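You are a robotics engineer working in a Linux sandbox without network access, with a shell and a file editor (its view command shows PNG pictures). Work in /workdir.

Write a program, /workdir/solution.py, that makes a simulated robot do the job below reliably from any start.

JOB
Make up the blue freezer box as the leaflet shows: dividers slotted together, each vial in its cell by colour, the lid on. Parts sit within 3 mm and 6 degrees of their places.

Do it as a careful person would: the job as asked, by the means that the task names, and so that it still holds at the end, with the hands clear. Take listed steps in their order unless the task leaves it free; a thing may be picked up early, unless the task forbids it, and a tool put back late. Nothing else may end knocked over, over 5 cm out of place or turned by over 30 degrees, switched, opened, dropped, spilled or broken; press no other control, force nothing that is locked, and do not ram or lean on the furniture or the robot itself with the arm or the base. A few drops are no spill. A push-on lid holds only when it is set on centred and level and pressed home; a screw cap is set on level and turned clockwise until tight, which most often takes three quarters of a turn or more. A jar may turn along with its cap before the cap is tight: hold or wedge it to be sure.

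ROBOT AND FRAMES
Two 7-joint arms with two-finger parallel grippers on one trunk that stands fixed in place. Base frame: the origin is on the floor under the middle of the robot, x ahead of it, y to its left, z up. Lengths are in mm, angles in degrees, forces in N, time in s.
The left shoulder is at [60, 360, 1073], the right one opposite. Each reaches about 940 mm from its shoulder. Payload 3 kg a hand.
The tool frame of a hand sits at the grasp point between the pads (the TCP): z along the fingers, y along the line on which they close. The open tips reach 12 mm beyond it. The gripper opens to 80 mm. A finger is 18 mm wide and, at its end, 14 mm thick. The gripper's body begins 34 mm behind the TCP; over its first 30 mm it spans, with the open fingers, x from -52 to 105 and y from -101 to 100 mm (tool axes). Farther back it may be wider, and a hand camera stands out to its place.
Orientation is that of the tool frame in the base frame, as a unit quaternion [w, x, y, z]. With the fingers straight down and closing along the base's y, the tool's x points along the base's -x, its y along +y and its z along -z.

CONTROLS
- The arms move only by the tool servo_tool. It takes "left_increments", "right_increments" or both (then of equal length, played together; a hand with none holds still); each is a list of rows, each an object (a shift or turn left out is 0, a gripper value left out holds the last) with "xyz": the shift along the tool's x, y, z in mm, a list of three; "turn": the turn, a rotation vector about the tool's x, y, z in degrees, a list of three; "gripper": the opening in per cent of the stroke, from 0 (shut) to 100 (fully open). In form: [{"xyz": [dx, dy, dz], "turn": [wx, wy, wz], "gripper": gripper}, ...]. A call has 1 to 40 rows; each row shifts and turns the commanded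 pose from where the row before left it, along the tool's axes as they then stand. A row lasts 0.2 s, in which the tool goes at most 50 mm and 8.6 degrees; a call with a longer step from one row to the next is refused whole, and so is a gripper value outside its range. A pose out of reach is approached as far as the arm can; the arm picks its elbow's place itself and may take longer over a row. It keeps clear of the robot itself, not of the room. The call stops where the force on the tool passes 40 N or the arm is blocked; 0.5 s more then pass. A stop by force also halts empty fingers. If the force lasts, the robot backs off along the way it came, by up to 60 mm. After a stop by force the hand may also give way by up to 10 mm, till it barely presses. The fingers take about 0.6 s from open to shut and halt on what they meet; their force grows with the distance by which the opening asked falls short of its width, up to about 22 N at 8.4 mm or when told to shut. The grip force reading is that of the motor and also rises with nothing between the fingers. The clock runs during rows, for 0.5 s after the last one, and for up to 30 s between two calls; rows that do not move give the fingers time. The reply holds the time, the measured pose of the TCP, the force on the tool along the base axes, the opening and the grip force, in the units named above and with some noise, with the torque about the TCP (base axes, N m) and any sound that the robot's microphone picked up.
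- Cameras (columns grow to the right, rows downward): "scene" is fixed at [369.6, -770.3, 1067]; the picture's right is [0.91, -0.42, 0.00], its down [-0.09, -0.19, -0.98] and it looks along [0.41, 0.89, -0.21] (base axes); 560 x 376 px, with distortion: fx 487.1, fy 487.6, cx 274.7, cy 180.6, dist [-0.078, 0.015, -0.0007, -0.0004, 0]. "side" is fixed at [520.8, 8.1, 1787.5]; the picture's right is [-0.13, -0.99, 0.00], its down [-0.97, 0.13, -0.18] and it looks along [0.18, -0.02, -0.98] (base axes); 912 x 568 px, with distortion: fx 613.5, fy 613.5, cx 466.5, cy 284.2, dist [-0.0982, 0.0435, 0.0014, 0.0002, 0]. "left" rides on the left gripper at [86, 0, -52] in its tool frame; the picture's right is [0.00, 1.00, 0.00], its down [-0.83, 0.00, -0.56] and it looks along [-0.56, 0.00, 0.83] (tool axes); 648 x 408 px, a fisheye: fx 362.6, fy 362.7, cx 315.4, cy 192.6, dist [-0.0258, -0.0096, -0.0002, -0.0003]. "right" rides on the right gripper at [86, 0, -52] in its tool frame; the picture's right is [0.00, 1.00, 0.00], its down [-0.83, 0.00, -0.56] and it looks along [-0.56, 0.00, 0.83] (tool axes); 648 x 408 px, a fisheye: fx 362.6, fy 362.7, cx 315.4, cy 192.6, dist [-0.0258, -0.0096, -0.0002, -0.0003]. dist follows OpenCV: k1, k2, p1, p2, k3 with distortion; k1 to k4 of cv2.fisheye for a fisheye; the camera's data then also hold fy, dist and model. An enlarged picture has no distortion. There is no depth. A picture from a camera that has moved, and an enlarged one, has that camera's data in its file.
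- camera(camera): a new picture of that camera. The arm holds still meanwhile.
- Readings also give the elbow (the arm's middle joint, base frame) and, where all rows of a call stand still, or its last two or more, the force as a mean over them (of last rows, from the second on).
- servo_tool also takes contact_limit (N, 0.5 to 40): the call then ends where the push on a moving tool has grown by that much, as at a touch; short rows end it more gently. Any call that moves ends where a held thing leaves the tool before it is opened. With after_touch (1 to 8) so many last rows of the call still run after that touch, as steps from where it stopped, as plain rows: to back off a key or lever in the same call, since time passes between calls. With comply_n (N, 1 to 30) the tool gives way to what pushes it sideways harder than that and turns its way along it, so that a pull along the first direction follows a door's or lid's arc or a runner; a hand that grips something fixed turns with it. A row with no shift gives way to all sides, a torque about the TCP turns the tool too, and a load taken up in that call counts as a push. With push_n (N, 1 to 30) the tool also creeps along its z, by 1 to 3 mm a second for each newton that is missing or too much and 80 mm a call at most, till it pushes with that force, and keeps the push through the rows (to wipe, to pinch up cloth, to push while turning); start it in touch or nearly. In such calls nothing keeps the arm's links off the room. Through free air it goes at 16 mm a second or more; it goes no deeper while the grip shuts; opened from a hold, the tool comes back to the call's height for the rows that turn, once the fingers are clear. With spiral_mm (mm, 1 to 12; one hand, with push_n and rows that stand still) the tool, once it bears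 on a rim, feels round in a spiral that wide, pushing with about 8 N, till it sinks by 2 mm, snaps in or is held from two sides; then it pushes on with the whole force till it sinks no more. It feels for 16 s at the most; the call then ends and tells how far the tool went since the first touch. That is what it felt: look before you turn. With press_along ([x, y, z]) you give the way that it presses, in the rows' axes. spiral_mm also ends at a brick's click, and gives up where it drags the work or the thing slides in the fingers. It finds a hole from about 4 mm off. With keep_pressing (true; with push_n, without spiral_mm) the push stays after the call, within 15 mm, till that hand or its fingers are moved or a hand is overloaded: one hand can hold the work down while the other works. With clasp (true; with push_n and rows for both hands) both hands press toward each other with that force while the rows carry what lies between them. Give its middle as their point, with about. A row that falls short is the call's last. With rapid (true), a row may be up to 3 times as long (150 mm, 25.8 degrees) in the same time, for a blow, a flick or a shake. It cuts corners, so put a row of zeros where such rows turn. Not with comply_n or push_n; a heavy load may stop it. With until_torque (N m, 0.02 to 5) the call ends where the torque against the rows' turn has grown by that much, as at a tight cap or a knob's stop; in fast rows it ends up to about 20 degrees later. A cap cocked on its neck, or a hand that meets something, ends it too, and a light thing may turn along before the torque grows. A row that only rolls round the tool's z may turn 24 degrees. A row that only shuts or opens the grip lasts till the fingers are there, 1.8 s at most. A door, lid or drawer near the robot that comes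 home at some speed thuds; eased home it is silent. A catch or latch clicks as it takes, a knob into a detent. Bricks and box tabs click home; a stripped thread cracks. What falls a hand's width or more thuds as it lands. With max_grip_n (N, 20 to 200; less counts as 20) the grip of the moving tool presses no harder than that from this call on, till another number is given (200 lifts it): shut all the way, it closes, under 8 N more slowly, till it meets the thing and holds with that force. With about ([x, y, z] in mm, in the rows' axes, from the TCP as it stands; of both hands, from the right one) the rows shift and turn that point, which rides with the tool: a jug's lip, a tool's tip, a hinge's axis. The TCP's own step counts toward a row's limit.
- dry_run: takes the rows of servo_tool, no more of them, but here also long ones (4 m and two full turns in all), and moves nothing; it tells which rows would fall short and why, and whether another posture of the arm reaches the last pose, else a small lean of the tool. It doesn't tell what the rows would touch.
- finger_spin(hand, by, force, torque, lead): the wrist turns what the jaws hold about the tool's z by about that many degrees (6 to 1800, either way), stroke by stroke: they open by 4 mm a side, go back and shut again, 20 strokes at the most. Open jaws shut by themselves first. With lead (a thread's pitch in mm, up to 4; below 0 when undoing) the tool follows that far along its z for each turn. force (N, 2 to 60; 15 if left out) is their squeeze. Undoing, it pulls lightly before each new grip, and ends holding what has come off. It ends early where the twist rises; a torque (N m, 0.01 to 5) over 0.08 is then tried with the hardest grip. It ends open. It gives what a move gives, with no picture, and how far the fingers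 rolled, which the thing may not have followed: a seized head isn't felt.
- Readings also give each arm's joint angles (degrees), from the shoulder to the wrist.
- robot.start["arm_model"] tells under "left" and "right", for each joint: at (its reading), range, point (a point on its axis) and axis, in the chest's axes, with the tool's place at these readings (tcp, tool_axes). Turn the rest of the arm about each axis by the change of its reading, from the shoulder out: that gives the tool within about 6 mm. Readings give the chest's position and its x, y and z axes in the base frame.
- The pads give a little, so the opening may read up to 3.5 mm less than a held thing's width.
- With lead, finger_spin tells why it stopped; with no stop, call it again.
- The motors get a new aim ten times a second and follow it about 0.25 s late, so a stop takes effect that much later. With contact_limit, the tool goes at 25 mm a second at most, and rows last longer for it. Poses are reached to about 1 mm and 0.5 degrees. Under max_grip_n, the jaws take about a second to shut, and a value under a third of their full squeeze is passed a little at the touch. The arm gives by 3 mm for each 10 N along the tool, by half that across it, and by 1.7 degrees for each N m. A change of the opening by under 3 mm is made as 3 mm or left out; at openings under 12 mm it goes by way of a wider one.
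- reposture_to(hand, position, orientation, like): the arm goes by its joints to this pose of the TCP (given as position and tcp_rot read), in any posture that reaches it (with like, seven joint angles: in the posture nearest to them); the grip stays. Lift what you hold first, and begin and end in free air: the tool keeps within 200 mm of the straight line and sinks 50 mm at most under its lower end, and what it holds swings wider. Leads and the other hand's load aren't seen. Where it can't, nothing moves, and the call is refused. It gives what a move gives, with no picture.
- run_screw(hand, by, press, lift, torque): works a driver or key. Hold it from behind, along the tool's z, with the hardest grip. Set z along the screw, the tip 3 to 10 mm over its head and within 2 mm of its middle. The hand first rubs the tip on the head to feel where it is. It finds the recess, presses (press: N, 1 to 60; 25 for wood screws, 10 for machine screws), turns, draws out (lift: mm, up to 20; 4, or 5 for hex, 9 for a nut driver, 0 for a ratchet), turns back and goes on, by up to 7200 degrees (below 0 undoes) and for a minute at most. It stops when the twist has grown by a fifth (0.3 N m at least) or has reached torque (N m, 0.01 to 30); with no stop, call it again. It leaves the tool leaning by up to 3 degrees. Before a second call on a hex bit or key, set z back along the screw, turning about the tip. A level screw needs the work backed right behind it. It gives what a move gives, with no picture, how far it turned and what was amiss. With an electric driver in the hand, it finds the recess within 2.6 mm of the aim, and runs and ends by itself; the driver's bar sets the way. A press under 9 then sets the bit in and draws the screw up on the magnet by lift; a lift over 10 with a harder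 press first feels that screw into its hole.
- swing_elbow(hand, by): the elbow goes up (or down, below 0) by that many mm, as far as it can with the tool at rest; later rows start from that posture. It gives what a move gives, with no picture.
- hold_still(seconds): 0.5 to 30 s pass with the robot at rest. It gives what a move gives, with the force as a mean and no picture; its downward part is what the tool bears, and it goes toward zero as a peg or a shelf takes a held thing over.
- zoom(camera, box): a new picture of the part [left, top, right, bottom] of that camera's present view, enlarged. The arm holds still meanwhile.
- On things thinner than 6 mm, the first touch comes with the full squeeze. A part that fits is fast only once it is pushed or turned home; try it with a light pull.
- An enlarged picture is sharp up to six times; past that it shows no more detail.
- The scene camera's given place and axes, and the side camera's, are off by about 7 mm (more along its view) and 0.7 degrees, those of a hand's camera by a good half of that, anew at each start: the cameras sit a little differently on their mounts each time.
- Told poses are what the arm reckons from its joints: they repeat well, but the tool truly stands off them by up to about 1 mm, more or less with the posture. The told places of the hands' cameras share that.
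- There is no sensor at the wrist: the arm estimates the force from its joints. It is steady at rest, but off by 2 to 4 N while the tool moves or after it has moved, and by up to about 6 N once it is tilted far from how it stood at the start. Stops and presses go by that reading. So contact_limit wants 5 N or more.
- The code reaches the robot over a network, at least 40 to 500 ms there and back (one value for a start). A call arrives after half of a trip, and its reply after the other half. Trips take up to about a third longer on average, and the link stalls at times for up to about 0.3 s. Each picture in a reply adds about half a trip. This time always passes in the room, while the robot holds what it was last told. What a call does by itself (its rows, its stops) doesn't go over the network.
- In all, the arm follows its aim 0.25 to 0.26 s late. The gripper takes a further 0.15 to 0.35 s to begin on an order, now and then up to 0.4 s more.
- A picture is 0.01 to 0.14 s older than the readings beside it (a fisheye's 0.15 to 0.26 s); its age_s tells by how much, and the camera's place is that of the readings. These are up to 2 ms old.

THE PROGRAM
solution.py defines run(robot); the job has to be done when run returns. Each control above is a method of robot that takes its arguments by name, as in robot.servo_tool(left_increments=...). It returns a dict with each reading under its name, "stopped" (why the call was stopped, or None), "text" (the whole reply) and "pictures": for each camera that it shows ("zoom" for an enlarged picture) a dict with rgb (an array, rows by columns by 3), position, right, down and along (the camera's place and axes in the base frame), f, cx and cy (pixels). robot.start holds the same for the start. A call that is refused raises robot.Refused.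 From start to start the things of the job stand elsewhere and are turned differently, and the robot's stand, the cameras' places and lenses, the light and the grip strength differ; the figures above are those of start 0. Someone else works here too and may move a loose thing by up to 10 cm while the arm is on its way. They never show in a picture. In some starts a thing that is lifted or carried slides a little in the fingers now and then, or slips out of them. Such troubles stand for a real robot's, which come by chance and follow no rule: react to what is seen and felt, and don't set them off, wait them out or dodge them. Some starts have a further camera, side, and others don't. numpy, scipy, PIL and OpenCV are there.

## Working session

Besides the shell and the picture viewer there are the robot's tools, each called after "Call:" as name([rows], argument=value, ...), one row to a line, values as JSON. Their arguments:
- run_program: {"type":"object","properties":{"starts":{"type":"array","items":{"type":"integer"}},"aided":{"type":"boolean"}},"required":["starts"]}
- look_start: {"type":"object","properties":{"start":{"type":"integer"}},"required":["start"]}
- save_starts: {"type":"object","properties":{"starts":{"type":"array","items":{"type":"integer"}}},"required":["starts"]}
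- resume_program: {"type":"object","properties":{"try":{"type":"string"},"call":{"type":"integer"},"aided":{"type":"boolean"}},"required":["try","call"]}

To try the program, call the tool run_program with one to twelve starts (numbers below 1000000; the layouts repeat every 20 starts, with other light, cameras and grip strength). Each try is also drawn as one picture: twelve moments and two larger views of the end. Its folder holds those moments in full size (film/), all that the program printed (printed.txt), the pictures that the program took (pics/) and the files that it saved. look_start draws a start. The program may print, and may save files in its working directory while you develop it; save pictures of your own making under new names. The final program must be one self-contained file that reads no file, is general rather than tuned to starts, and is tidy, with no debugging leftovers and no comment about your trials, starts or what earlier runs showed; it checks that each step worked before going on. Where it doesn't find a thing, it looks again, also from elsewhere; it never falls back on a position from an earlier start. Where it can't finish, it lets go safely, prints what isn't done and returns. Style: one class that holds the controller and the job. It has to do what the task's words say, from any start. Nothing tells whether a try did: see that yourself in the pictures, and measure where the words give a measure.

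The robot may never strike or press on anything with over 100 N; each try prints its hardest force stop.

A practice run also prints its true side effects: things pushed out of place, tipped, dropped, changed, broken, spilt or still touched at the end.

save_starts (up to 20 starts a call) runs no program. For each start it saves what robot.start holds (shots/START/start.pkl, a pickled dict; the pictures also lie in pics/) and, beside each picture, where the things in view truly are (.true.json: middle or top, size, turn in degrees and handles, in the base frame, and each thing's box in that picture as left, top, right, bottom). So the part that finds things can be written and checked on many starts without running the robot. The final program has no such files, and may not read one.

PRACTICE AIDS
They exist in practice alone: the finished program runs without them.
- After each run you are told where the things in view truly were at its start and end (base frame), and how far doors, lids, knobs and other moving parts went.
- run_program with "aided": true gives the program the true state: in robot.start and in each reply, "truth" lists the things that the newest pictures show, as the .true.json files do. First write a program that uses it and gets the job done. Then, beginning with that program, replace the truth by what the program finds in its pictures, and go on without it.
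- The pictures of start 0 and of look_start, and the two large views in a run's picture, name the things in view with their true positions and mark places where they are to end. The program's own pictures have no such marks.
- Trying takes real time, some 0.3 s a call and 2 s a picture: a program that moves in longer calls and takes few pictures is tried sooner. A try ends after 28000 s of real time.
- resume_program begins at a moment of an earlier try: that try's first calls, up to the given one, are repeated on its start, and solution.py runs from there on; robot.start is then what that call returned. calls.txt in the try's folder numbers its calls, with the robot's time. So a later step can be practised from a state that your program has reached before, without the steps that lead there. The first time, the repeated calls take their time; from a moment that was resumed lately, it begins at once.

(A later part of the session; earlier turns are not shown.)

Call:
run_program(starts=[523,543,534,538,528,531], aided=true)

```text
start 523: the program ran to its end; ended at 1043 s after 653 calls; force stops 0; side effects: none; picture: runs/042_start523/film.png
truly, at the start (base frame, mm): long divider middle [815.0, 204.0, 770.0], turned -74.0 degrees; long divider middle [852.0, 214.0, 770.0], turned -74.0 degrees; short divider middle [724.0, 225.0, 770.0], turned -74.0 degrees; short divider middle [748.0, 138.0, 770.0], turned -74.0 degrees; short divider middle [762.0, 236.0, 770.0], turned -74.0 degrees; short divider middle [787.0, 149.0, 770.0], turned -74.0 degrees; red vial middle [732.0, -220.0, 781.0], turned -90.0 degrees; yellow vial middle [732.0, -260.0, 781.0], turned -90.0 degrees; purple vial middle [732.0, -300.0, 781.0], turned -90.0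 degrees; green vial middle [689.0, -350.0, 771.0], turned 121.0 degrees; purple vial middle [730.0, -180.0, 771.0], turned -129.0 degrees; red vial middle [770.0, -280.0, 781.0], turned -90.0 degrees; yellow vial middle [752.0, -374.0, 771.0], turned 96.0 degrees; box lid middle [850.0, -280.0, 783.0], turned -90.0 degrees; divider board middle [784.0, 195.0, 751.0], turned -74.0 degrees; vial board middle [798.0, -280.0, 755.0], turned -90.0 degrees
truly, at the end (base frame, mm): long divider middle [830.0, -50.0, 782.0], turned -90.0 degrees; long divider middle [807.0, -50.0, 782.0], turned -90.0 degrees; short divider middle [819.0, -61.0, 782.0], turned 0.0 degrees; short divider middle [819.0, -39.0, 782.0], turned 0.0 degrees; short divider middle [819.0, -84.0, 782.0], turned 0.0 degrees; short divider middle [819.0, -17.0, 782.0], turned 0.0 degrees; red vial middle [796.0, -73.0, 793.0], turned -101.0 degrees; yellow vial middle [819.0, -95.0, 793.0], turned -130.0 degrees; purple vial middle [841.0, -73.0, 793.0], turned -92.0 degrees; green vial middle [819.0, -50.0, 793.0], turned 118.0 degrees; purple vial middle [796.0, -28.0, 793.0], turned -101.0 degrees; red vial middle [841.0, -29.0, 793.0], turned -72.0 degrees; yellow vial middle [817.0, -5.0, 793.0], turned 75.0 degrees; box lid middle [819.0, -51.0, 811.0], turned -90.0 degrees
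INJECT short divider
Trying again: the short divider slipped from the fingers.
INJECT vial
Trying again: the purple vial slipped from the fingers.
The freezer box is made up.
real 1776 cpu 133 sim 1042.6

start 543: the program ran to its end; ended at 1775 s after 938 calls; force stops 0; side effects: none; picture: runs/042_start543/film.png
truly, at the start (base frame, mm): long divider middle [815.0, 204.0, 770.0], turned -74.0 degrees; long divider middle [852.0, 214.0, 770.0], turned -74.0 degrees; short divider middle [724.0, 225.0, 770.0], turned -74.0 degrees; short divider middle [748.0, 138.0, 770.0], turned -74.0 degrees; short divider middle [762.0, 236.0, 770.0], turned -74.0 degrees; short divider middle [787.0, 149.0, 770.0], turned -74.0 degrees; red vial middle [732.0, -220.0, 781.0], turned -90.0 degrees; yellow vial middle [732.0, -260.0, 781.0], turned -90.0 degrees; purple vial middle [732.0, -300.0, 781.0], turned -90.0 degrees; green vial middle [689.0, -350.0, 771.0], turned 121.0 degrees; purple vial middle [730.0, -180.0, 771.0], turned -129.0 degrees; red vial middle [770.0, -280.0, 781.0], turned -90.0 degrees; yellow vial middle [752.0, -374.0, 771.0], turned 96.0 degrees; box lid middle [850.0, -280.0, 783.0], turned -90.0 degrees; vial board middle [798.0, -280.0, 755.0], turned -90.0 degrees
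truly, at the end (base frame, mm): long divider middle [830.0, -49.0, 782.0], turned -90.0 degrees; long divider middle [808.0, -49.0, 782.0], turned -90.0 degrees; short divider middle [818.0, -83.0, 782.0], turned -180.0 degrees; short divider middle [819.0, -16.0, 782.0], turned -180.0 degrees; short divider middle [819.0, -60.0, 782.0], turned 0.0 degrees; short divider middle [819.0, -38.0, 782.0], turned 0.0 degrees; red vial middle [745.0, -210.0, 781.0], turned -43.0 degrees; yellow vial middle [819.0, -95.0, 793.0], turned -116.0 degrees; purple vial middle [991.0, -326.0, 748.0], turned 66.0 degrees; green vial middle [819.0, -50.0, 793.0], turned 119.0 degrees; purple vial middle [841.0, -71.0, 793.0], turned 179.0 degrees; red vial middle [840.0, -27.0, 793.0], turned -73.0 degrees; yellow vial middle [819.0, -4.0, 793.0], turned 76.0 degrees; box lid middle [707.0, -477.0, 773.0], turned -90.0 degrees

Trying again: there is no way to get at the purple vial.
Trying again: there is no way to get at the purple vial.
Trying again: there is no way to get at the purple vial.
Trying again: there is no way to get at the purple vial.
Trying again: there is no way to get at the purple vial.
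Giving up: the purple vial would not go in.
Not in place: purple vial, red vial, lid.
real 2561 cpu 278 sim 1774.6

start 534: the program ran to its end; ended at 1141 s after 664 calls; force stops 0; side effects: none; picture: runs/042_start534/film.png
truly, at the start (base frame, mm): long divider middle [701.0, 236.0, 770.0], turned -80.0 degrees; long divider middle [739.0, 242.0, 770.0], turned -80.0 degrees; short divider middle [613.0, 265.0, 770.0], turned -80.0 degrees; short divider middle [629.0, 177.0, 770.0], turned -80.0 degrees; short divider middle [652.0, 272.0, 770.0], turned -80.0 degrees; short divider middle [668.0, 184.0, 770.0], turned -80.0 degrees; red vial middle [649.0, -128.0, 771.0], turned -141.0 degrees; yellow vial middle [630.0, -208.0, 781.0], turned -92.0 degrees; purple vial middle [629.0, -248.0, 781.0], turned -92.0 degrees; green vial middle [653.0, -345.0, 748.0], turned 174.0 degrees; purple vial middle [669.0, -189.0, 781.0], turned -92.0 degrees; red vial middle [667.0, -229.0, 781.0], turned -92.0 degrees; yellow vial middle [600.0, -305.0, 781.0], turned -45.0 degrees; box lid middle [750.0, -219.0, 783.0], turned 75.0 degrees; divider board middle [670.0, 230.0, 751.0], turned -80.0 degrees; vial board middle [695.0, -230.0, 755.0], turned -92.0 degrees
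truly, at the end (base frame, mm): long divider middle [730.0, 0.0, 782.0], turned -90.0 degrees; long divider middle [707.0, 0.0, 782.0], turned -90.0 degrees; short divider middle [719.0, -33.0, 782.0], turned -180.0 degrees; short divider middle [719.0, -11.0, 782.0], turned 0.0 degrees; short divider middle [718.0, 34.0, 782.0], turned 0.0 degrees; short divider middle [719.0, 11.0, 782.0], turned 1.0 degrees; red vial middle [741.0, 23.0, 793.0], turned -136.0 degrees; yellow vial middle [719.0, 46.0, 793.0], turned -69.0 degrees; purple vial middle [696.0, 22.0, 793.0], turned -9.0 degrees; green vial middle [718.0, 0.0, 793.0], turned -169.0 degrees; purple vial middle [741.0, -22.0, 793.0], turned -108.0 degrees; red vial middle [696.0, -23.0, 793.0], turned -101.0 degrees; yellow vial middle [719.0, -44.0, 793.0], turned -25.0 degrees; box lid middle [719.0, 1.0, 811.0], turned 90.0 degrees; divider board middle [670.0, 230.0, 751.0], turned -80.0 degrees; vial board middle [695.0, -230.0, 755.0], turned -92.0 degrees
INJECT short divider
Trying again: the short divider slipped from the fingers.
Trying again: the short divider slipped from the fingers.
INJECT vial
Trying again: the yellow vial slipped from the fingers.
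INJECT lid
Trying again: the lid slipped from the fingers.
The freezer box is made up.
real 1831 cpu 152 sim 1141.2

start 538: the program ran to its end; ended at 1219 s after 448 calls; force stops 10, the hardest at 40 N; side effects: none; picture: runs/042_start538/film.png
truly, at the start (base frame, mm): long divider middle [832.0, 295.0, 770.0], turned -62.0 degrees; long divider middle [865.0, 313.0, 770.0], turned -62.0 degrees; short divider middle [738.0, 297.0, 770.0], turned -62.0 degrees; short divider middle [780.0, 217.0, 770.0], turned -62.0 degrees; short divider middle [774.0, 316.0, 770.0], turned -62.0 degrees; short divider middle [816.0, 236.0, 770.0], turned -62.0 degrees; red vial middle [732.0, -120.0, 781.0], turned -90.0 degrees; yellow vial middle [732.0, -160.0, 781.0], turned -90.0 degrees; purple vial middle [732.0, -200.0, 781.0], turned -90.0 degrees; green vial middle [688.0, -222.0, 771.0], turned 8.0 degrees; purple vial middle [770.0, -140.0, 781.0], turned -90.0 degrees; red vial middle [770.0, -180.0, 781.0], turned -90.0 degrees; yellow vial middle [770.0, -220.0, 781.0], turned -90.0 degrees; box lid middle [861.0, -162.0, 783.0], turned -81.0 degrees; vial board middle [798.0, -180.0, 755.0], turned -90.0 degrees
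truly, at the end (base frame, mm): long divider middle [841.0, 426.0, 761.0], turned -50.0 degrees; long divider middle [829.0, 50.0, 782.0], turned -90.0 degrees; short divider middle [730.0, 469.0, 770.0], turned -51.0 degrees; short divider middle [788.0, 400.0, 770.0], turned -51.0 degrees; short divider middle [761.0, 496.0, 770.0], turned -50.0 degrees; short divider middle [817.0, 424.0, 770.0], turned -50.0 degrees; red vial middle [732.0, -120.0, 781.0], turned -90.0 degrees; yellow vial middle [732.0, -160.0, 781.0], turned -90.0 degrees; purple vial middle [732.0, -200.0, 781.0], turned -90.0 degrees; green vial middle [688.0, -222.0, 771.0], turned 8.0 degrees; purple vial middle [770.0, -140.0, 781.0], turned -90.0 degrees; red vial middle [770.0, -180.0, 781.0], turned -90.0 degrees; yellow vial middle [770.0, -220.0, 781.0], turned -90.0 degrees; box lid middle [861.0, -162.0, 783.0], turned -81.0 degrees
INJECT long divider
Trying again: the long divider slipped from the fingers.
Giving up: the long divider would not go in.
Not in place: long divider, short divider, short divider, short divider, short divider, red vial, purple vial, green vial, yellow vial, yellow vial, purple vial, red vial, lid.
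real 1791 cpu 391 sim 1219.2

start 528: the program ran to its end; ended at 986 s after 660 calls; force stops 0; side effects: none; picture: runs/042_start528/film.png
truly, at the start (base frame, mm): long divider middle [750.0, 200.0, 770.0], turned -72.0 degrees; long divider middle [786.0, 212.0, 770.0], turned -72.0 degrees; short divider middle [658.0, 218.0, 770.0], turned -72.0 degrees; short divider middle [685.0, 132.0, 770.0], turned -72.0 degrees; short divider middle [696.0, 230.0, 770.0], turned -72.0 degrees; short divider middle [723.0, 144.0, 770.0], turned -72.0 degrees; red vial middle [682.0, -220.0, 781.0], turned -90.0 degrees; yellow vial middle [682.0, -260.0, 781.0], turned -90.0 degrees; purple vial middle [682.0, -300.0, 781.0], turned -90.0 degrees; green vial middle [682.0, -340.0, 781.0], turned -90.0 degrees; purple vial middle [681.0, -180.0, 771.0], turned -127.0 degrees; red vial middle [720.0, -280.0, 781.0], turned -90.0 degrees; yellow vial middle [720.0, -320.0, 781.0], turned -90.0 degrees; box lid middle [800.0, -280.0, 783.0], turned -90.0 degrees; vial board middle [748.0, -280.0, 755.0], turned -90.0 degrees; divider board middle [719.0, 190.0, 751.0], turned -72.0 degrees
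truly, at the end (base frame, mm): long divider middle [780.0, -50.0, 782.0], turned -90.0 degrees; long divider middle [757.0, -49.0, 782.0], turned 90.0 degrees; short divider middle [768.0, -61.0, 782.0], turned 0.0 degrees; short divider middle [768.0, -39.0, 782.0], turned 0.0 degrees; short divider middle [768.0, -83.0, 782.0], turned -180.0 degrees; short divider middle [768.0, -16.0, 782.0], turned 0.0 degrees; red vial middle [791.0, -27.0, 793.0], turned -110.0 degrees; yellow vial middle [769.0, -5.0, 793.0], turned -158.0 degrees; purple vial middle [746.0, -26.0, 793.0], turned -93.0 degrees; green vial middle [768.0, -49.0, 793.0], turned -46.0 degrees; purple vial middle [791.0, -73.0, 793.0], turned -136.0 degrees; red vial middle [746.0, -73.0, 793.0], turned -5.0 degrees; yellow vial middle [769.0, -95.0, 793.0], turned -22.0 degrees; box lid middle [769.0, -49.0, 811.0], turned -90.0 degrees
INJECT long divider
Trying again: the long divider slipped from the fingers.
INJECT short divider
Trying again: the short divider slipped from the fingers.
INJECT short divider
Trying again: the short divider slipped from the fingers.
INJECT vial
Trying again: the purple vial slipped from the fingers.
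The freezer box is made up.
real 1689 cpu 166 sim 986.1

start 531: the program ran to its end; ended at 1328 s after 767 calls; force stops 0; side effects: none; picture: runs/042_start531/film.png
truly, at the start (base frame, mm): long divider middle [773.0, 358.0, 770.0], turned -75.0 degrees; long divider middle [810.0, 368.0, 770.0], turned -75.0 degrees; short divider middle [682.0, 380.0, 770.0], turned -75.0 degrees; short divider middle [706.0, 293.0, 770.0], turned -75.0 degrees; short divider middle [721.0, 390.0, 770.0], turned -75.0 degrees; short divider middle [744.0, 303.0, 770.0], turned -75.0 degrees; red vial middle [699.0, -9.0, 748.0], turned 174.0 degrees; yellow vial middle [686.0, -109.0, 781.0], turned -98.0 degrees; purple vial middle [680.0, -148.0, 781.0], turned -98.0 degrees; green vial middle [649.0, -198.0, 781.0], turned -163.0 degrees; purple vial middle [727.0, -94.0, 781.0], turned -98.0 degrees; red vial middle [721.0, -134.0, 781.0], turned -98.0 degrees; yellow vial middle [731.0, -253.0, 748.0], turned 172.0 degrees; box lid middle [811.0, -104.0, 783.0], turned 67.0 degrees; divider board middle [742.0, 349.0, 751.0], turned -75.0 degrees; vial board middle [748.0, -138.0, 755.0], turned -98.0 degrees
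truly, at the end (base frame, mm): long divider middle [779.0, 100.0, 782.0], turned -90.0 degrees; long divider middle [757.0, 100.0, 782.0], turned -90.0 degrees; short divider middle [768.0, 134.0, 782.0], turned 180.0 degrees; short divider middle [768.0, 89.0, 782.0], turned 0.0 degrees; short divider middle [768.0, 67.0, 782.0], turned 0.0 degrees; short divider middle [768.0, 112.0, 782.0], turned 0.0 degrees; red vial middle [748.0, 78.0, 793.0], turned 153.0 degrees; yellow vial middle [769.0, 146.0, 793.0], turned -61.0 degrees; purple vial middle [745.0, 123.0, 793.0], turned -64.0 degrees; green vial middle [769.0, 101.0, 793.0], turned -91.0 degrees; purple vial middle [791.0, 79.0, 793.0], turned -67.0 degrees; red vial middle [790.0, 123.0, 793.0], turned -43.0 degrees; yellow vial middle [769.0, 56.0, 793.0], turned -70.0 degrees; box lid middle [769.0, 100.0, 811.0], turned 90.0 degrees
INJECT short divider
Trying again: the short divider slipped from the fingers.
Trying again: the fingers did not get hold of the short divider.
Trying again: the fingers did not get hold of the short divider.
INJECT vial
Trying again: the green vial slipped from the fingers.
Trying again: the red vial sticks above its seat.
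The freezer box is made up.
real 2136 cpu 279 sim 1327.7
```

```bash
cd /workdir && grep -v "fit \(look_at\|follow\|find_\|fit_\|take_stock\)" runs/042_start538/log.txt | awk '/INJECT/{f=1} f' | grep -v "repos" | cut -c1-150 | head -60; grep "fit take_stock  divider board\|fit find_board  divider" runs/042_start538/log.txt | cut -c1-100 | tail -22; ls runs/042_start538/*.pkl | tr '\n' ' ' | sed 's/runs.042_start538.//g'
```

```text
INJECT long divider
Trying again: the long divider slipped from the fingers.
   [88] t=171.0 servo left [840.8, 221.5, 929.5] w 0.0 F [-0.5, 0.1, -0.9]  
   [89] t=173.1 servo left [840.8, 221.6, 929.8] w 80.2 F [-0.5, 0.0, -0.9]  
   [101] UNKNOWN short divider at (814.0, 235.0, 770.0) tilt 6 off 4
   [102] t=206.4 servo left [780.7, 90.8, 970.7] w 12.9 F [-0.4, 1.1, 2.9]  
   [104] t=213.1 servo left [854.9, 334.0, 861.0] w 12.9 F [0.0, -0.2, -0.6]  
   [106] fit pick  long divider n=1 q=0.96 at [864.43 313.84 751.28] yaw -62.3 lean 0.1 d [ 0.07 -0.51 -0.  ] [-0.35  0.02 -0.08]
   [107] t=216.5 servo left [854.5, 333.5, 812.3] w 12.9 F [0.1, 0.6, -2.3]  
   [108] t=219.2 servo left [854.3, 333.3, 792.9] w 12.9 F [0.3, 0.3, -0.9] {'contact_limit': 10} 
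   [109] t=221.0 servo left [854.5, 333.3, 793.1] w 1.9 F [0.2, 0.3, -1.2]  
   [110] t=222.8 servo left [854.2, 332.8, 822.9] w 1.9 F [-0.3, 2.0, -1.9]  
   [111] t=224.3 servo left [854.7, 333.1, 879.8] w 1.9 F [0.3, 1.8, -1.8]  
   [112] t=228.0 servo left [828.0, 71.4, 880.6] w 1.5 F [-1.3, 0.8, -1.7]  
   [113] t=229.4 servo left [828.4, 70.9, 857.4] w 1.5 F [-1.6, -0.2, 0.8]  
   [116] fit measure_load  long divider n=2 q=0.85 at [828.25  48.46 814.43] yaw -90.2 lean 0.1 d [ 0.31  0.32 -1.36] [-0.    0.07  0.  ]
   [117] t=234.4 servo left [829.0, 73.0, 843.9] w 1.5 F [-1.5, -0.6, 0.1] {'contact_limit': 12} 
   [120] fit measure_load  long divider n=2 q=0.82 at [828.86  50.5  800.62] yaw -90.2 lean 0.2 d [-0.19 -0.09 -0.7 ] [-0.  -0.1 -0. ]
   [121] t=239.0 servo left [829.1, 72.9, 841.8] w 1.5 F [-2.0, -0.5, -0.3] {'contact_limit': 10} 
   [122] t=240.4 servo left [829.2, 72.9, 838.9] w 1.5 F [-1.7, 0.2, -1.1] {'contact_limit': 10} 
   [123] t=241.7 servo left [829.2, 73.0, 836.5] w 1.5 F [-1.6, 0.0, -0.3] {'contact_limit': 10} 
   [124] t=244.5 servo left [829.2, 72.9, 812.0] w 1.5 F [-0.4, 1.0, -2.3] {'contact_limit': 10} 
   [125] t=245.8 servo left [829.4, 72.9, 808.8] w 1.5 F [0.0, 0.2, -0.9] {'contact_limit': 10} 
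   [126] t=247.4 servo left [829.4, 73.1, 807.7] w 12.5 F [-0.4, -0.4, -0.2]  
   [127] t=249.4 servo left [829.1, 72.8, 858.8] w 12.5 F [-0.6, 0.5, -1.6]  
   [130] fit set_in  long divider n=2 q=0.89 at [828.29  50.03 762.19] yaw -90.3 lean 0.3 d [0.63 0.12 0.09] [-0.24 -0.12 -0.03]
   [131] t=261.1 servo left [828.5, 72.8, 929.2] w 12.5 F [-1.3, -0.4, -1.2]  
   [132] t=262.6 servo left [828.9, 72.5, 930.3] w 0.0 F [-1.4, 0.3, -0.6]  
   [134] t=268.9 servo left [816.6, 270.4, 797.0] w 0.0 F [0.4, -1.4, 1.1]  
   [135] t=271.5 servo left [816.1, 270.9, 779.7] w 0.0 F [-0.9, 2.5, 2.1] {'contact_limit': 6} stopped in row 9 (left hand): the force on the tool ch
   [136] t=279.8 servo left [732.4, 428.6, 752.7] w 0.0 F [1.2, -5.7, 6.3] {'push_n': 9} 
   [137] t=282.0 servo left [731.1, 431.3, 803.8] w 0.0 F [-0.2, 0.6, 1.9]  
   [138] t=283.1 servo left [732.9, 428.6, 806.5] w 0.0 F [-1.5, -0.6, -0.1]  
   [139] t=284.9 servo left [731.9, 429.0, 930.0] w 0.0 F [-1.0, -1.6, 0.8]  
   [140] t=286.9 servo left [732.1, 429.0, 929.9] w 80.2 F [-0.8, -1.3, 0.5]  
   [152] UNKNOWN long divider at (815.0, 251.0, 761.0) tilt 62 off 202
   [152] UNKNOWN short divider at (725.0, 319.0, 770.0) tilt 0 off 23
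   [152] UNKNOWN short divider at (758.0, 235.0, 770.0) tilt 6 off 67
   [152] UNKNOWN short divider at (760.0, 334.0, 770.0) tilt 5 off 22
   [152] UNKNOWN short divider at (795.0, 250.0, 770.0) tilt 6 off 69
   [177] UNKNOWN short divider at (725.0, 319.0, 770.0) tilt 0 off 23
   [177] UNKNOWN short divider at (758.0, 235.0, 770.0) tilt 6 off 4
   [177] UNKNOWN short divider at (760.0, 334.0, 770.0) tilt 5 off 25
   [178] t=425.4 servo left [736.2, 165.8, 955.3] w 0.0 F [-0.4, 0.1, 1.5]  
   [180] t=430.2 servo left [806.6, 270.7, 796.5] w 0.0 F [0.2, 0.3, 0.6]  
   [181] t=433.1 servo left [806.7, 270.9, 779.6] w 0.0 F [-0.5, 0.6, 1.2] {'contact_limit': 6} stopped in row 10 (left hand): the force on the tool c
   [182] t=441.3 servo left [742.8, 435.6, 762.3] w 0.0 F [0.3, -5.0, 9.1] {'push_n': 9} 
   [183] t=443.4 servo left [740.8, 438.0, 801.2] w 0.0 F [-0.4, 0.3, 1.7]  
   [184] t=444.4 servo left [742.5, 435.2, 806.0] w 0.0 F [-0.2, 0.5, 0.8]  
   [185] t=446.1 servo left [742.8, 435.2, 929.6] w 0.0 F [-2.2, -0.9, -0.7]  
   [186] t=448.2 servo left [742.8, 435.2, 929.8] w 80.2 F [-1.8, -0.7, -0.8]  
   [198] UNKNOWN short divider at (741.0, 392.0, 770.0) tilt 6 off 4
   [198] UNKNOWN short divider at (777.0, 309.0, 770.0) tilt 6 off 5
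   [199] t=488.9 servo left [712.5, 258.7, 970.7] w 0.0 F [-0.7, -0.4, 2.5]  
   [201] t=493.9 servo left [793.1, 312.3, 798.4] w 0.0 F [-0.2, 0.8, 1.6]  
   [202] t=496.9 servo left [794.0, 312.4, 780.7] w 0.0 F [0.0, 0.8, 0.9] {'contact_limit': 6} stopped in row 11 (left hand): the force on the tool ch
   [203] t=503.6 servo left [841.0, 203.5, 754.4] w 0.0 F [-1.7, 1.0, 1.6] {'push_n': 9} 
   [204] t=505.8 servo left [840.3, 203.5, 807.0] w 0.0 F [-0.3, 0.3, -0.9]  
   [205] t=507.5 servo left [840.6, 204.0, 929.6] w 0.0 F [0.1, 0.8, 0.0]  
   [206] t=509.4 servo left [840.8, 203.8, 930.2] w 79.8 F [0.5, 0.7, 0.9]  
   [198] fit take_stock  divider board n=4 q=0.37 at [792.36 296.81 740.21] yaw -66.9 lean 0.0 d [1.
   [198] fit find_board  divider board n=4 q=0.69 at [767.57 354.34 740.35] yaw -66.5 lean 0.0 d [ 0
   [198] fit find_board  divider board n=4 q=0.33 at [770.05 360.88 740.35] yaw -156.6 lean 0.0 d [-
   [198] fit find_board  divider board n=4 q=0.29 at [691.89 321.51 740.43] yaw -66.6 lean 0.0 d [ 0
   [218] fit take_stock  divider board n=4 q=0.74 at [768.17 350.43 740.18] yaw -67.3 lean 0.0 d [ 3
   [238] fit take_stock  divider board n=4 q=0.74 at [764.25 353.91 740.14] yaw -67.6 lean 0.0 d [-4
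   [259] fit take_stock  divider board n=4 q=0.18 at [764.45 354.27 740.16] yaw -66.9 lean 0.0 d [-0
   [259] fit find_board  divider board n=4 q=0.72 at [828.54 432.76 740.34] yaw -47.3 lean 0.0 d [ 0
   [259] fit find_board  divider board n=4 q=0.37 at [821.32 432.35 740.37] yaw -137.1 lean 0.0 d [ 
   [259] fit find_board  divider board n=4 q=0.47 at [795.22 468.88 740.44] yaw -47.3 lean 0.0 d [ 4
   [280] fit take_stock  divider board n=4 q=0.35 at [834.87 435.97 740.4 ] yaw -45.6 lean 0.0 d [1.
   [280] fit find_board  divider board n=4 q=0.73 at [779.87 492.19 740.32] yaw -45.4 lean 0.0 d [ 1
   [280] fit find_board  divider board n=4 q=0.35 at [779.96 498.63 740.36] yaw -135.4 lean 0.0 d [-
   [280] fit find_board  divider board n=4 q=0.33 at [718.83 553.71 740.39] yaw -45.1 lean 0.0 d [-4
   [300] fit take_stock  divider board n=4 q=0.75 at [779.57 492.8  740.19] yaw -45.5 lean 0.0 d [-0
   [320] fit take_stock  divider board n=4 q=0.77 at [779.57 492.71 740.07] yaw -45.6 lean 0.0 d [ 0
   [340] fit take_stock  divider board n=4 q=0.72 at [786.7  481.11 739.91] yaw -47.1 lean 0.0 d [13
   [360] fit take_stock  divider board n=4 q=0.78 at [787.43 479.62 739.83] yaw -47.5 lean 0.0 d [ 1
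   [380] fit take_stock  divider board n=4 q=0.78 at [787.54 479.14 739.79] yaw -47.6 lean 0.1 d [ 0
   [400] fit take_stock  divider board n=4 q=0.81 at [787.5  478.78 739.77] yaw -47.6 lean 0.1 d [ 0
   [420] fit take_stock  divider board n=4 q=0.78 at [787.68 479.26 739.69] yaw -47.6 lean 0.1 d [-0
   [440] fit take_stock  divider board n=4 q=0.75 at [791.31 473.22 739.6 ] yaw -49.0 lean 0.1 d [ 6
end.pkl record.pkl stock101.pkl stock152.pkl stock165.pkl stock177.pkl stock198.pkl stock218.pkl stock238.pkl stock259.pkl stock280.pkl stock300.pkl stock320.pkl stock340.pkl stock360.pkl stock380.pkl stock400.pkl stock420.pkl stock440.pkl 
```

View /workdir/runs/042_start538/film.png

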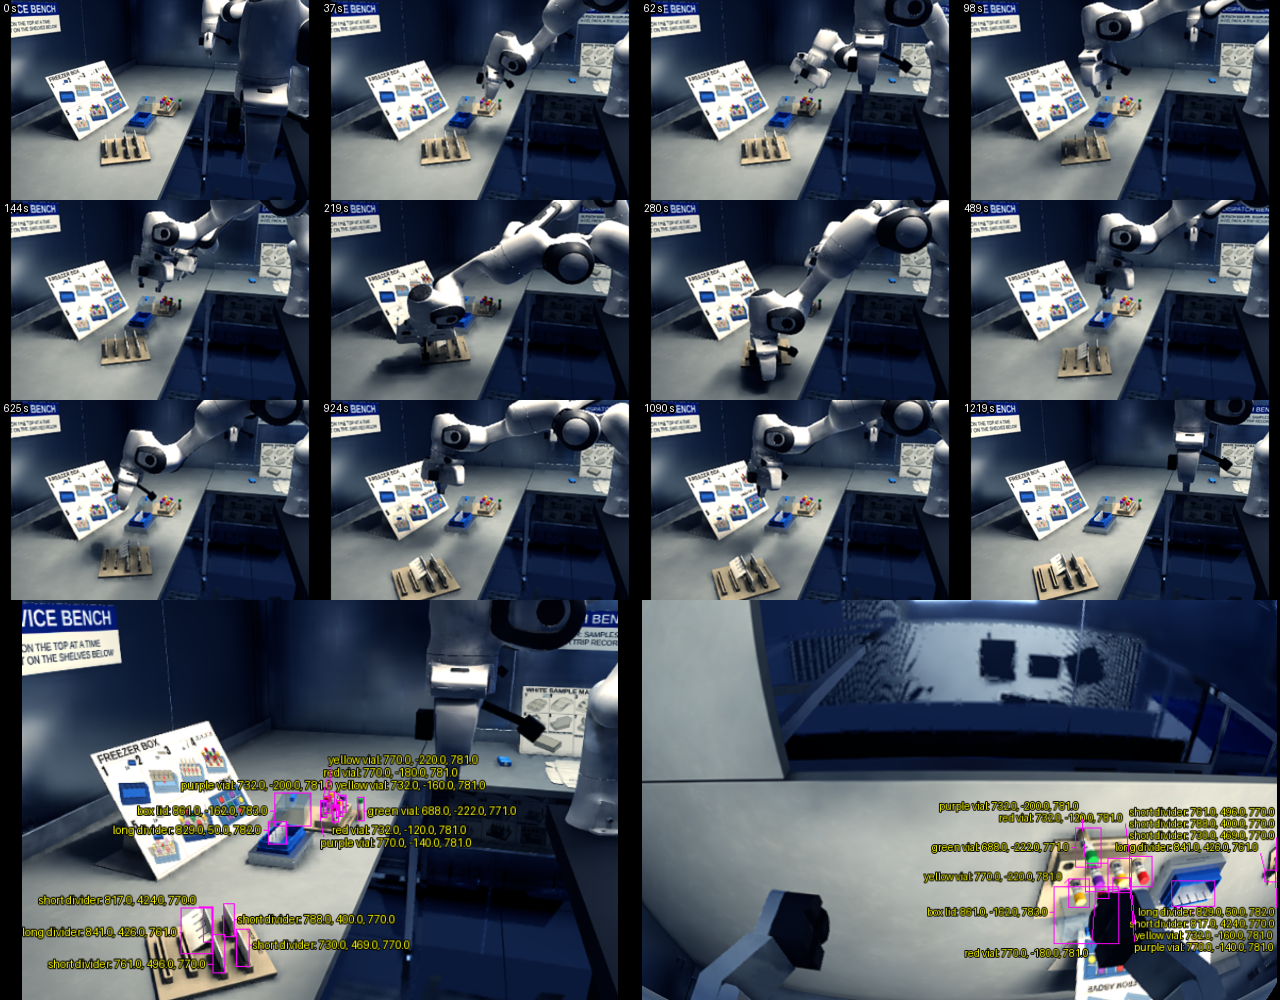

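```bash
cd /workdir; ls; wc -l src/*.py; grep -n "def \|drag" src/b_job.py | head -200
```

```text
build.sh
dev
ds
pics
runs
shots
solution.py
src
src_v1
start0
   881 src/a_core.py
  1200 src/b_job.py
   104 src/z_dev.py
  2185 total
35:    def __init__(self, robot):
61:    def tool(self, hand):
66:    def joints(self, hand):
69:    def opening(self, hand):
72:    def shoulder(self, hand):
75:    def heading_to(self, hand, point):
79:    def obstacles(self, *apart):
83:    def of_kind(self, *kinds):
86:    def sits(self, part, seat):
93:    def seated(self):
96:    def loose(self, seat):
99:    def is_filled(self, seat):
102:    def open_seats(self):
105:    def is_missing(self, kind):
108:    def misses_at(self, part):
112:    def forget(self, part):
116:    def doubt(self, point):
121:    def shift_box(self, pose):
128:    def command(self, control, **arguments):
147:    def miss(self, hand, goal):
150:    def follow(self, hand, path, **limits):
163:    def servo(self, hand, goal, step, **limits):
170:    def move(self, hand, goal, step=20.0):
178:    def glide(self, hand, goal, joints):
183:        def path(count):
195:    def restore_elbow(self, hand, joints):
203:    def take_posture(self, hand, goal, joints):
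217:    def press(self, hand, force, shift=(0, 0, 0)):
225:    def set_fingers(self, hand, opening):
232:    def clear_fingers(self, hand):
238:    def lift(self, hand, height, step):
242:    def overhead(self, hand, pose):
247:    def rise(self, hand):
252:    def rest_pose(self, hand):
264:    def balls(self, hand, joints):
273:    def way_through(self, hand, route):
291:    def swing(self, hand, goal, make_way=True):
311:    def travel(self, hand, goal):
317:    def make_room(self, hand, tools):
325:    def park(self, hand, make_way=True):
332:    def look(self, hand, centre=None, radius=None):
353:    def look_at_part(self, hand, part):
356:    def free_posture(self, hand, tool):
367:    def vantages(self, hand, target, distance, slants, turn, count, rolls=(0,)):
380:    def look_round(self, target, distance=330, radius=None):
390:    def overview(self, target, slant):
399:    def best_fit(self, views, kind, guesses, spread, least, colour=None):
406:    def shows(self, views, part, spread):
413:    def covered(self, views, item):
420:    def is_printed(self, point):
426:    def find_box(self, views):
432:    def sight_box(self, hand):
445:    def calibrate(self):
454:    def find_leaflet(self, views):
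460:    def find_board(self, views, kind, place):
467:    def find_layout(self):
481:    def survey_board(self, kind, side):
492:    def survey(self):
502:    def has_room(self, part, slack=2):
509:    def cuts_through(self, divider):
513:    def holders(self, kind):
519:    def find_held_dividers(self, views):
529:    def find_stray_divider(self, views, kind, place):
555:    def fit_vial(self, views, cap):
570:    def find_vials(self, views):
587:    def fit_lid(self, views, handle):
599:    def find_lid(self, views):
606:    def find_tumbled_lid(self, views, place):
616:    def follow_box(self, views, elsewhere=()):
623:    def take_stock(self, views, place):
648:    def inspect(self, place):
651:    def search(self, seat):
663:    def look_at_box(self, height):
681:    def lifted(self, tool):
684:    def strain(self, hand, tool):
691:    def can_work_at(self, hand, part, tool, width):
703:    def gap_over(self, part, tool, width, drop):
715:    def best_pose(self, hand, part, places, grasp, width, drop=0, limit=np.inf):
734:    def plan_pick(self, hand, part, start, grasp, limit=np.inf):
743:    def plan_move(self, part, start, goals, drop, limit=np.inf):
755:    def free_places(self, part, stance, lanes=(0, -50, 50, -100, 100, -150, 150)):
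764:    def places_aside(self, part):
767:    def stopovers(self, part, goal):
778:    def plan_meeting(self, giver, part, held, width, goal):
809:    def can_meet(self, tools, taker):
818:    def plan_fetch(self, parts, goal):
840:    def drag_shifts(self, part, axis):
859:    def plan_drag(self, part):
860:        """How shut fingertips can bear on a part and drag it out to where it can be gripped."""
868:        def is_free(hand, tool):
872:        for shift in self.drag_shifts(part, axis):
884:    def grip(self, hand, part, pose, grasp, back):
906:    def pick(self, plan):
932:    def drag(self, plan):
946:    def release(self, hand):
949:    def measure_load(self, hand, views, slack):
964:    def hand_over(self, giver, meeting):
982:    def set_down(self, hand, places=()):
998:    def watch_from(self, hand, tools):
1022:    def jiggle(self, hand):
1033:    def lower(self, hand, tool, gap, limit):
1041:        def is_in():
1053:    def line_up(self, hand, seat, height, slack):
1069:    def placing(self, hand, goal):
1074:    def set_in(self, hand, put):
1109:    def fetch(self, parts, goal):
1112:        A part that the fingers have missed twice is first dragged into the open, if it can be.
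1115:            if self.misses_at(part) % 3 == 2 and (plan := self.plan_drag(part)):
1116:                return self.drag(plan)
1128:    def uncover(self, part):
1129:        """Makes way to a part that can't be gripped: takes the lid away, or drags the part out."""
1134:        plan = self.plan_drag(part)
1136:            return self.drag(plan)
1140:    def advance(self, seat):
1160:    def attempt(self, step, *arguments):
1169:    def assemble(self):
1181:    def withdraw(self, hand):
1187:    def run(self):
1199:def run(robot):
```

```bash
cd /workdir; sed -n 1,125p src/b_job.py
```

```text
# ---------------------------------------------------------------- the job

SEATS = (
    [thing("long divider", frame((0, y, 0))) for y in (PITCH / 2, -PITCH / 2)]
    + [thing("short divider", frame((x, 0, 0), (0, 0, 90)))
       for x in PITCH * np.array([0.5, -0.5, 1.5, -1.5])]
    + [thing("vial", frame((PITCH * x, PITCH * y, 0)), PATTERN[x, y])
       for x, y in sorted(PATTERN, key=lambda cell: -cell[1])]
    + [thing("lid", frame((0, 0, BOX_SHOULDER)), "blue")])

# For each kind of part: the tool's height over the bench while it is carried, and how well it must
# show in a picture. Then heights over its seat: where it is first lined up, where it enters
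# something narrow, from where it may be planned to slide home by itself, and from where it does so.
HANDLING = {kind: SimpleNamespace(**dict(zip(
    ("carry", "shows", "hover", "entries", "drop", "guided"), row))) for kind, *row in (
        ("long divider", 140, 0.5, 54, (30,), 18, 17),
        ("short divider", 140, 0.5, 64, (40, 30), 18, 17),
        ("vial", 170, 0.4, 82, (40,), 6, 14),
        ("lid", 180, 0.35, 66, (14,), 0, 5.5))}
TRAVEL_HEIGHT = 190.0
FULL_STRETCH = 714.0
MARGIN = 1.5
TIGHT_MARGIN = -1.0
STEPS_PER_SEAT = 30
JIGGLES = ((0, 0, 1.5), (0, 0, -1.5), (0, 2, 0), (0, -2, 0), (2, 0, 0), (-2, 0, 0))

# Where the hands may meet (in front of the box, over the bench), and how a part may be turned.
MEETING_PLACES = ((100, 160), (100, 220), (160, 200), (240, 250))
STANCES = np.array([frame(turn=turn) for turn in Rotation.random(800, 0).as_rotvec(degrees=True)])


class FreezerBoxJob:
    def __init__(self, robot):
        self.robot = robot
        self.readings = robot.start
        chest = np.eye(4)
        chest[:3, :3] = np.array(robot.start["chest axes"]).T
        chest[:3, 3] = robot.start["chest position"]
        self.arms = {hand: make_arm(robot.start["arm_model"][hand], chest) for hand in HANDS}
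        self.lenses = {hand: make_view(robot.start["pictures"][hand]) for hand in HANDS}
        self.mounts = {hand: np.eye(4) for hand in HANDS}
        self.offsets = {hand: np.zeros(3) for hand in HANDS}
        self.aims = {hand: self.tool(hand) for hand in HANDS}
        self.loads = {}
        self.at_rest = True
        self.berth = 35.0
        self.margin = MARGIN
        self.bench = min(self.tool(hand)[2, 3] for hand in HANDS) - 315
        self.parked = {hand: arm_balls(arm, inverse(arm, self.rest_pose(hand)))
                       for hand, arm in self.arms.items()}
        self.box = None
        self.things = []
        self.doubts = []
        self.misses = []
        self.shunned = []

    # ------------------------------------------------------------ what is known

    def tool(self, hand):
        w, x, y, z = self.readings[f"{hand}_tcp_rot"]
        return frame(self.readings[f"{hand}_position"] + self.offsets[hand],
                     Rotation.from_quat([x, y, z, w]).as_rotvec(degrees=True))

    def joints(self, hand):
        return np.array(self.readings[f"{hand}_joint angles"], float)

    def opening(self, hand):
        return float(self.readings[f"{hand}_grip_width"])

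    def shoulder(self, hand):
        return moved(self.arms[hand].chest, self.arms[hand].points[0])

    def heading_to(self, hand, point):
        way = point - self.shoulder(hand)
        return math.degrees(math.atan2(way[1], way[0]))

    def obstacles(self, *apart):
        """The things that stand about, without what the hands carry."""
        return without(self.things, *apart, *(load.part for load in self.loads.values()))

    def of_kind(self, *kinds):
        return [item for item in self.things if item.kind in kinds]

    def sits(self, part, seat):
        off = inv(self.box.pose @ seat.pose) @ part.pose
        allowed = (5, 5, 3) if part.kind == "lid" else 3
        return (name_of(part) == name_of(seat) and lean_of(off) < 5.5
                and norm((moved(off, part.shape.middle) - part.shape.middle) / allowed) < 1
                and (part.kind == "vial" or abs(off[1, 0]) < 0.07))

    def seated(self):
        return [part for part in self.obstacles() if any(self.sits(part, seat) for seat in SEATS)]

    def loose(self, seat):
        return [part for part in self.obstacles(*self.seated()) if name_of(part) == name_of(seat)]

    def is_filled(self, seat):
        return any(self.sits(part, seat) for part in self.obstacles() if part.kind == seat.kind)

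    def open_seats(self):
        return [seat for seat in SEATS if not self.is_filled(seat)]

    def is_missing(self, kind):
        return len(self.of_kind(kind)) < sum(seat.kind == kind for seat in SEATS)

    def misses_at(self, part):
        """How often the fingers have come away empty from about where the part is."""
        return sum(distances(miss[None, :3, 3], part)[0] < 20 for miss in self.misses)

    def forget(self, part):
        self.things = without(self.things, part)
        self.doubt(middle_of(part))

    def doubt(self, point):
        """Notes a place on the bench that has to be looked at before the work goes on."""
        if all(norm((point - place)[:2]) > 40 for place in self.doubts):
            self.doubts.append(np.r_[point[:2], self.bench + 25])

    def shift_box(self, pose):
        for part in self.seated():
            part.pose = level(pose) @ inv(self.box.pose) @ part.pose
        self.box.pose = level(pose)
```

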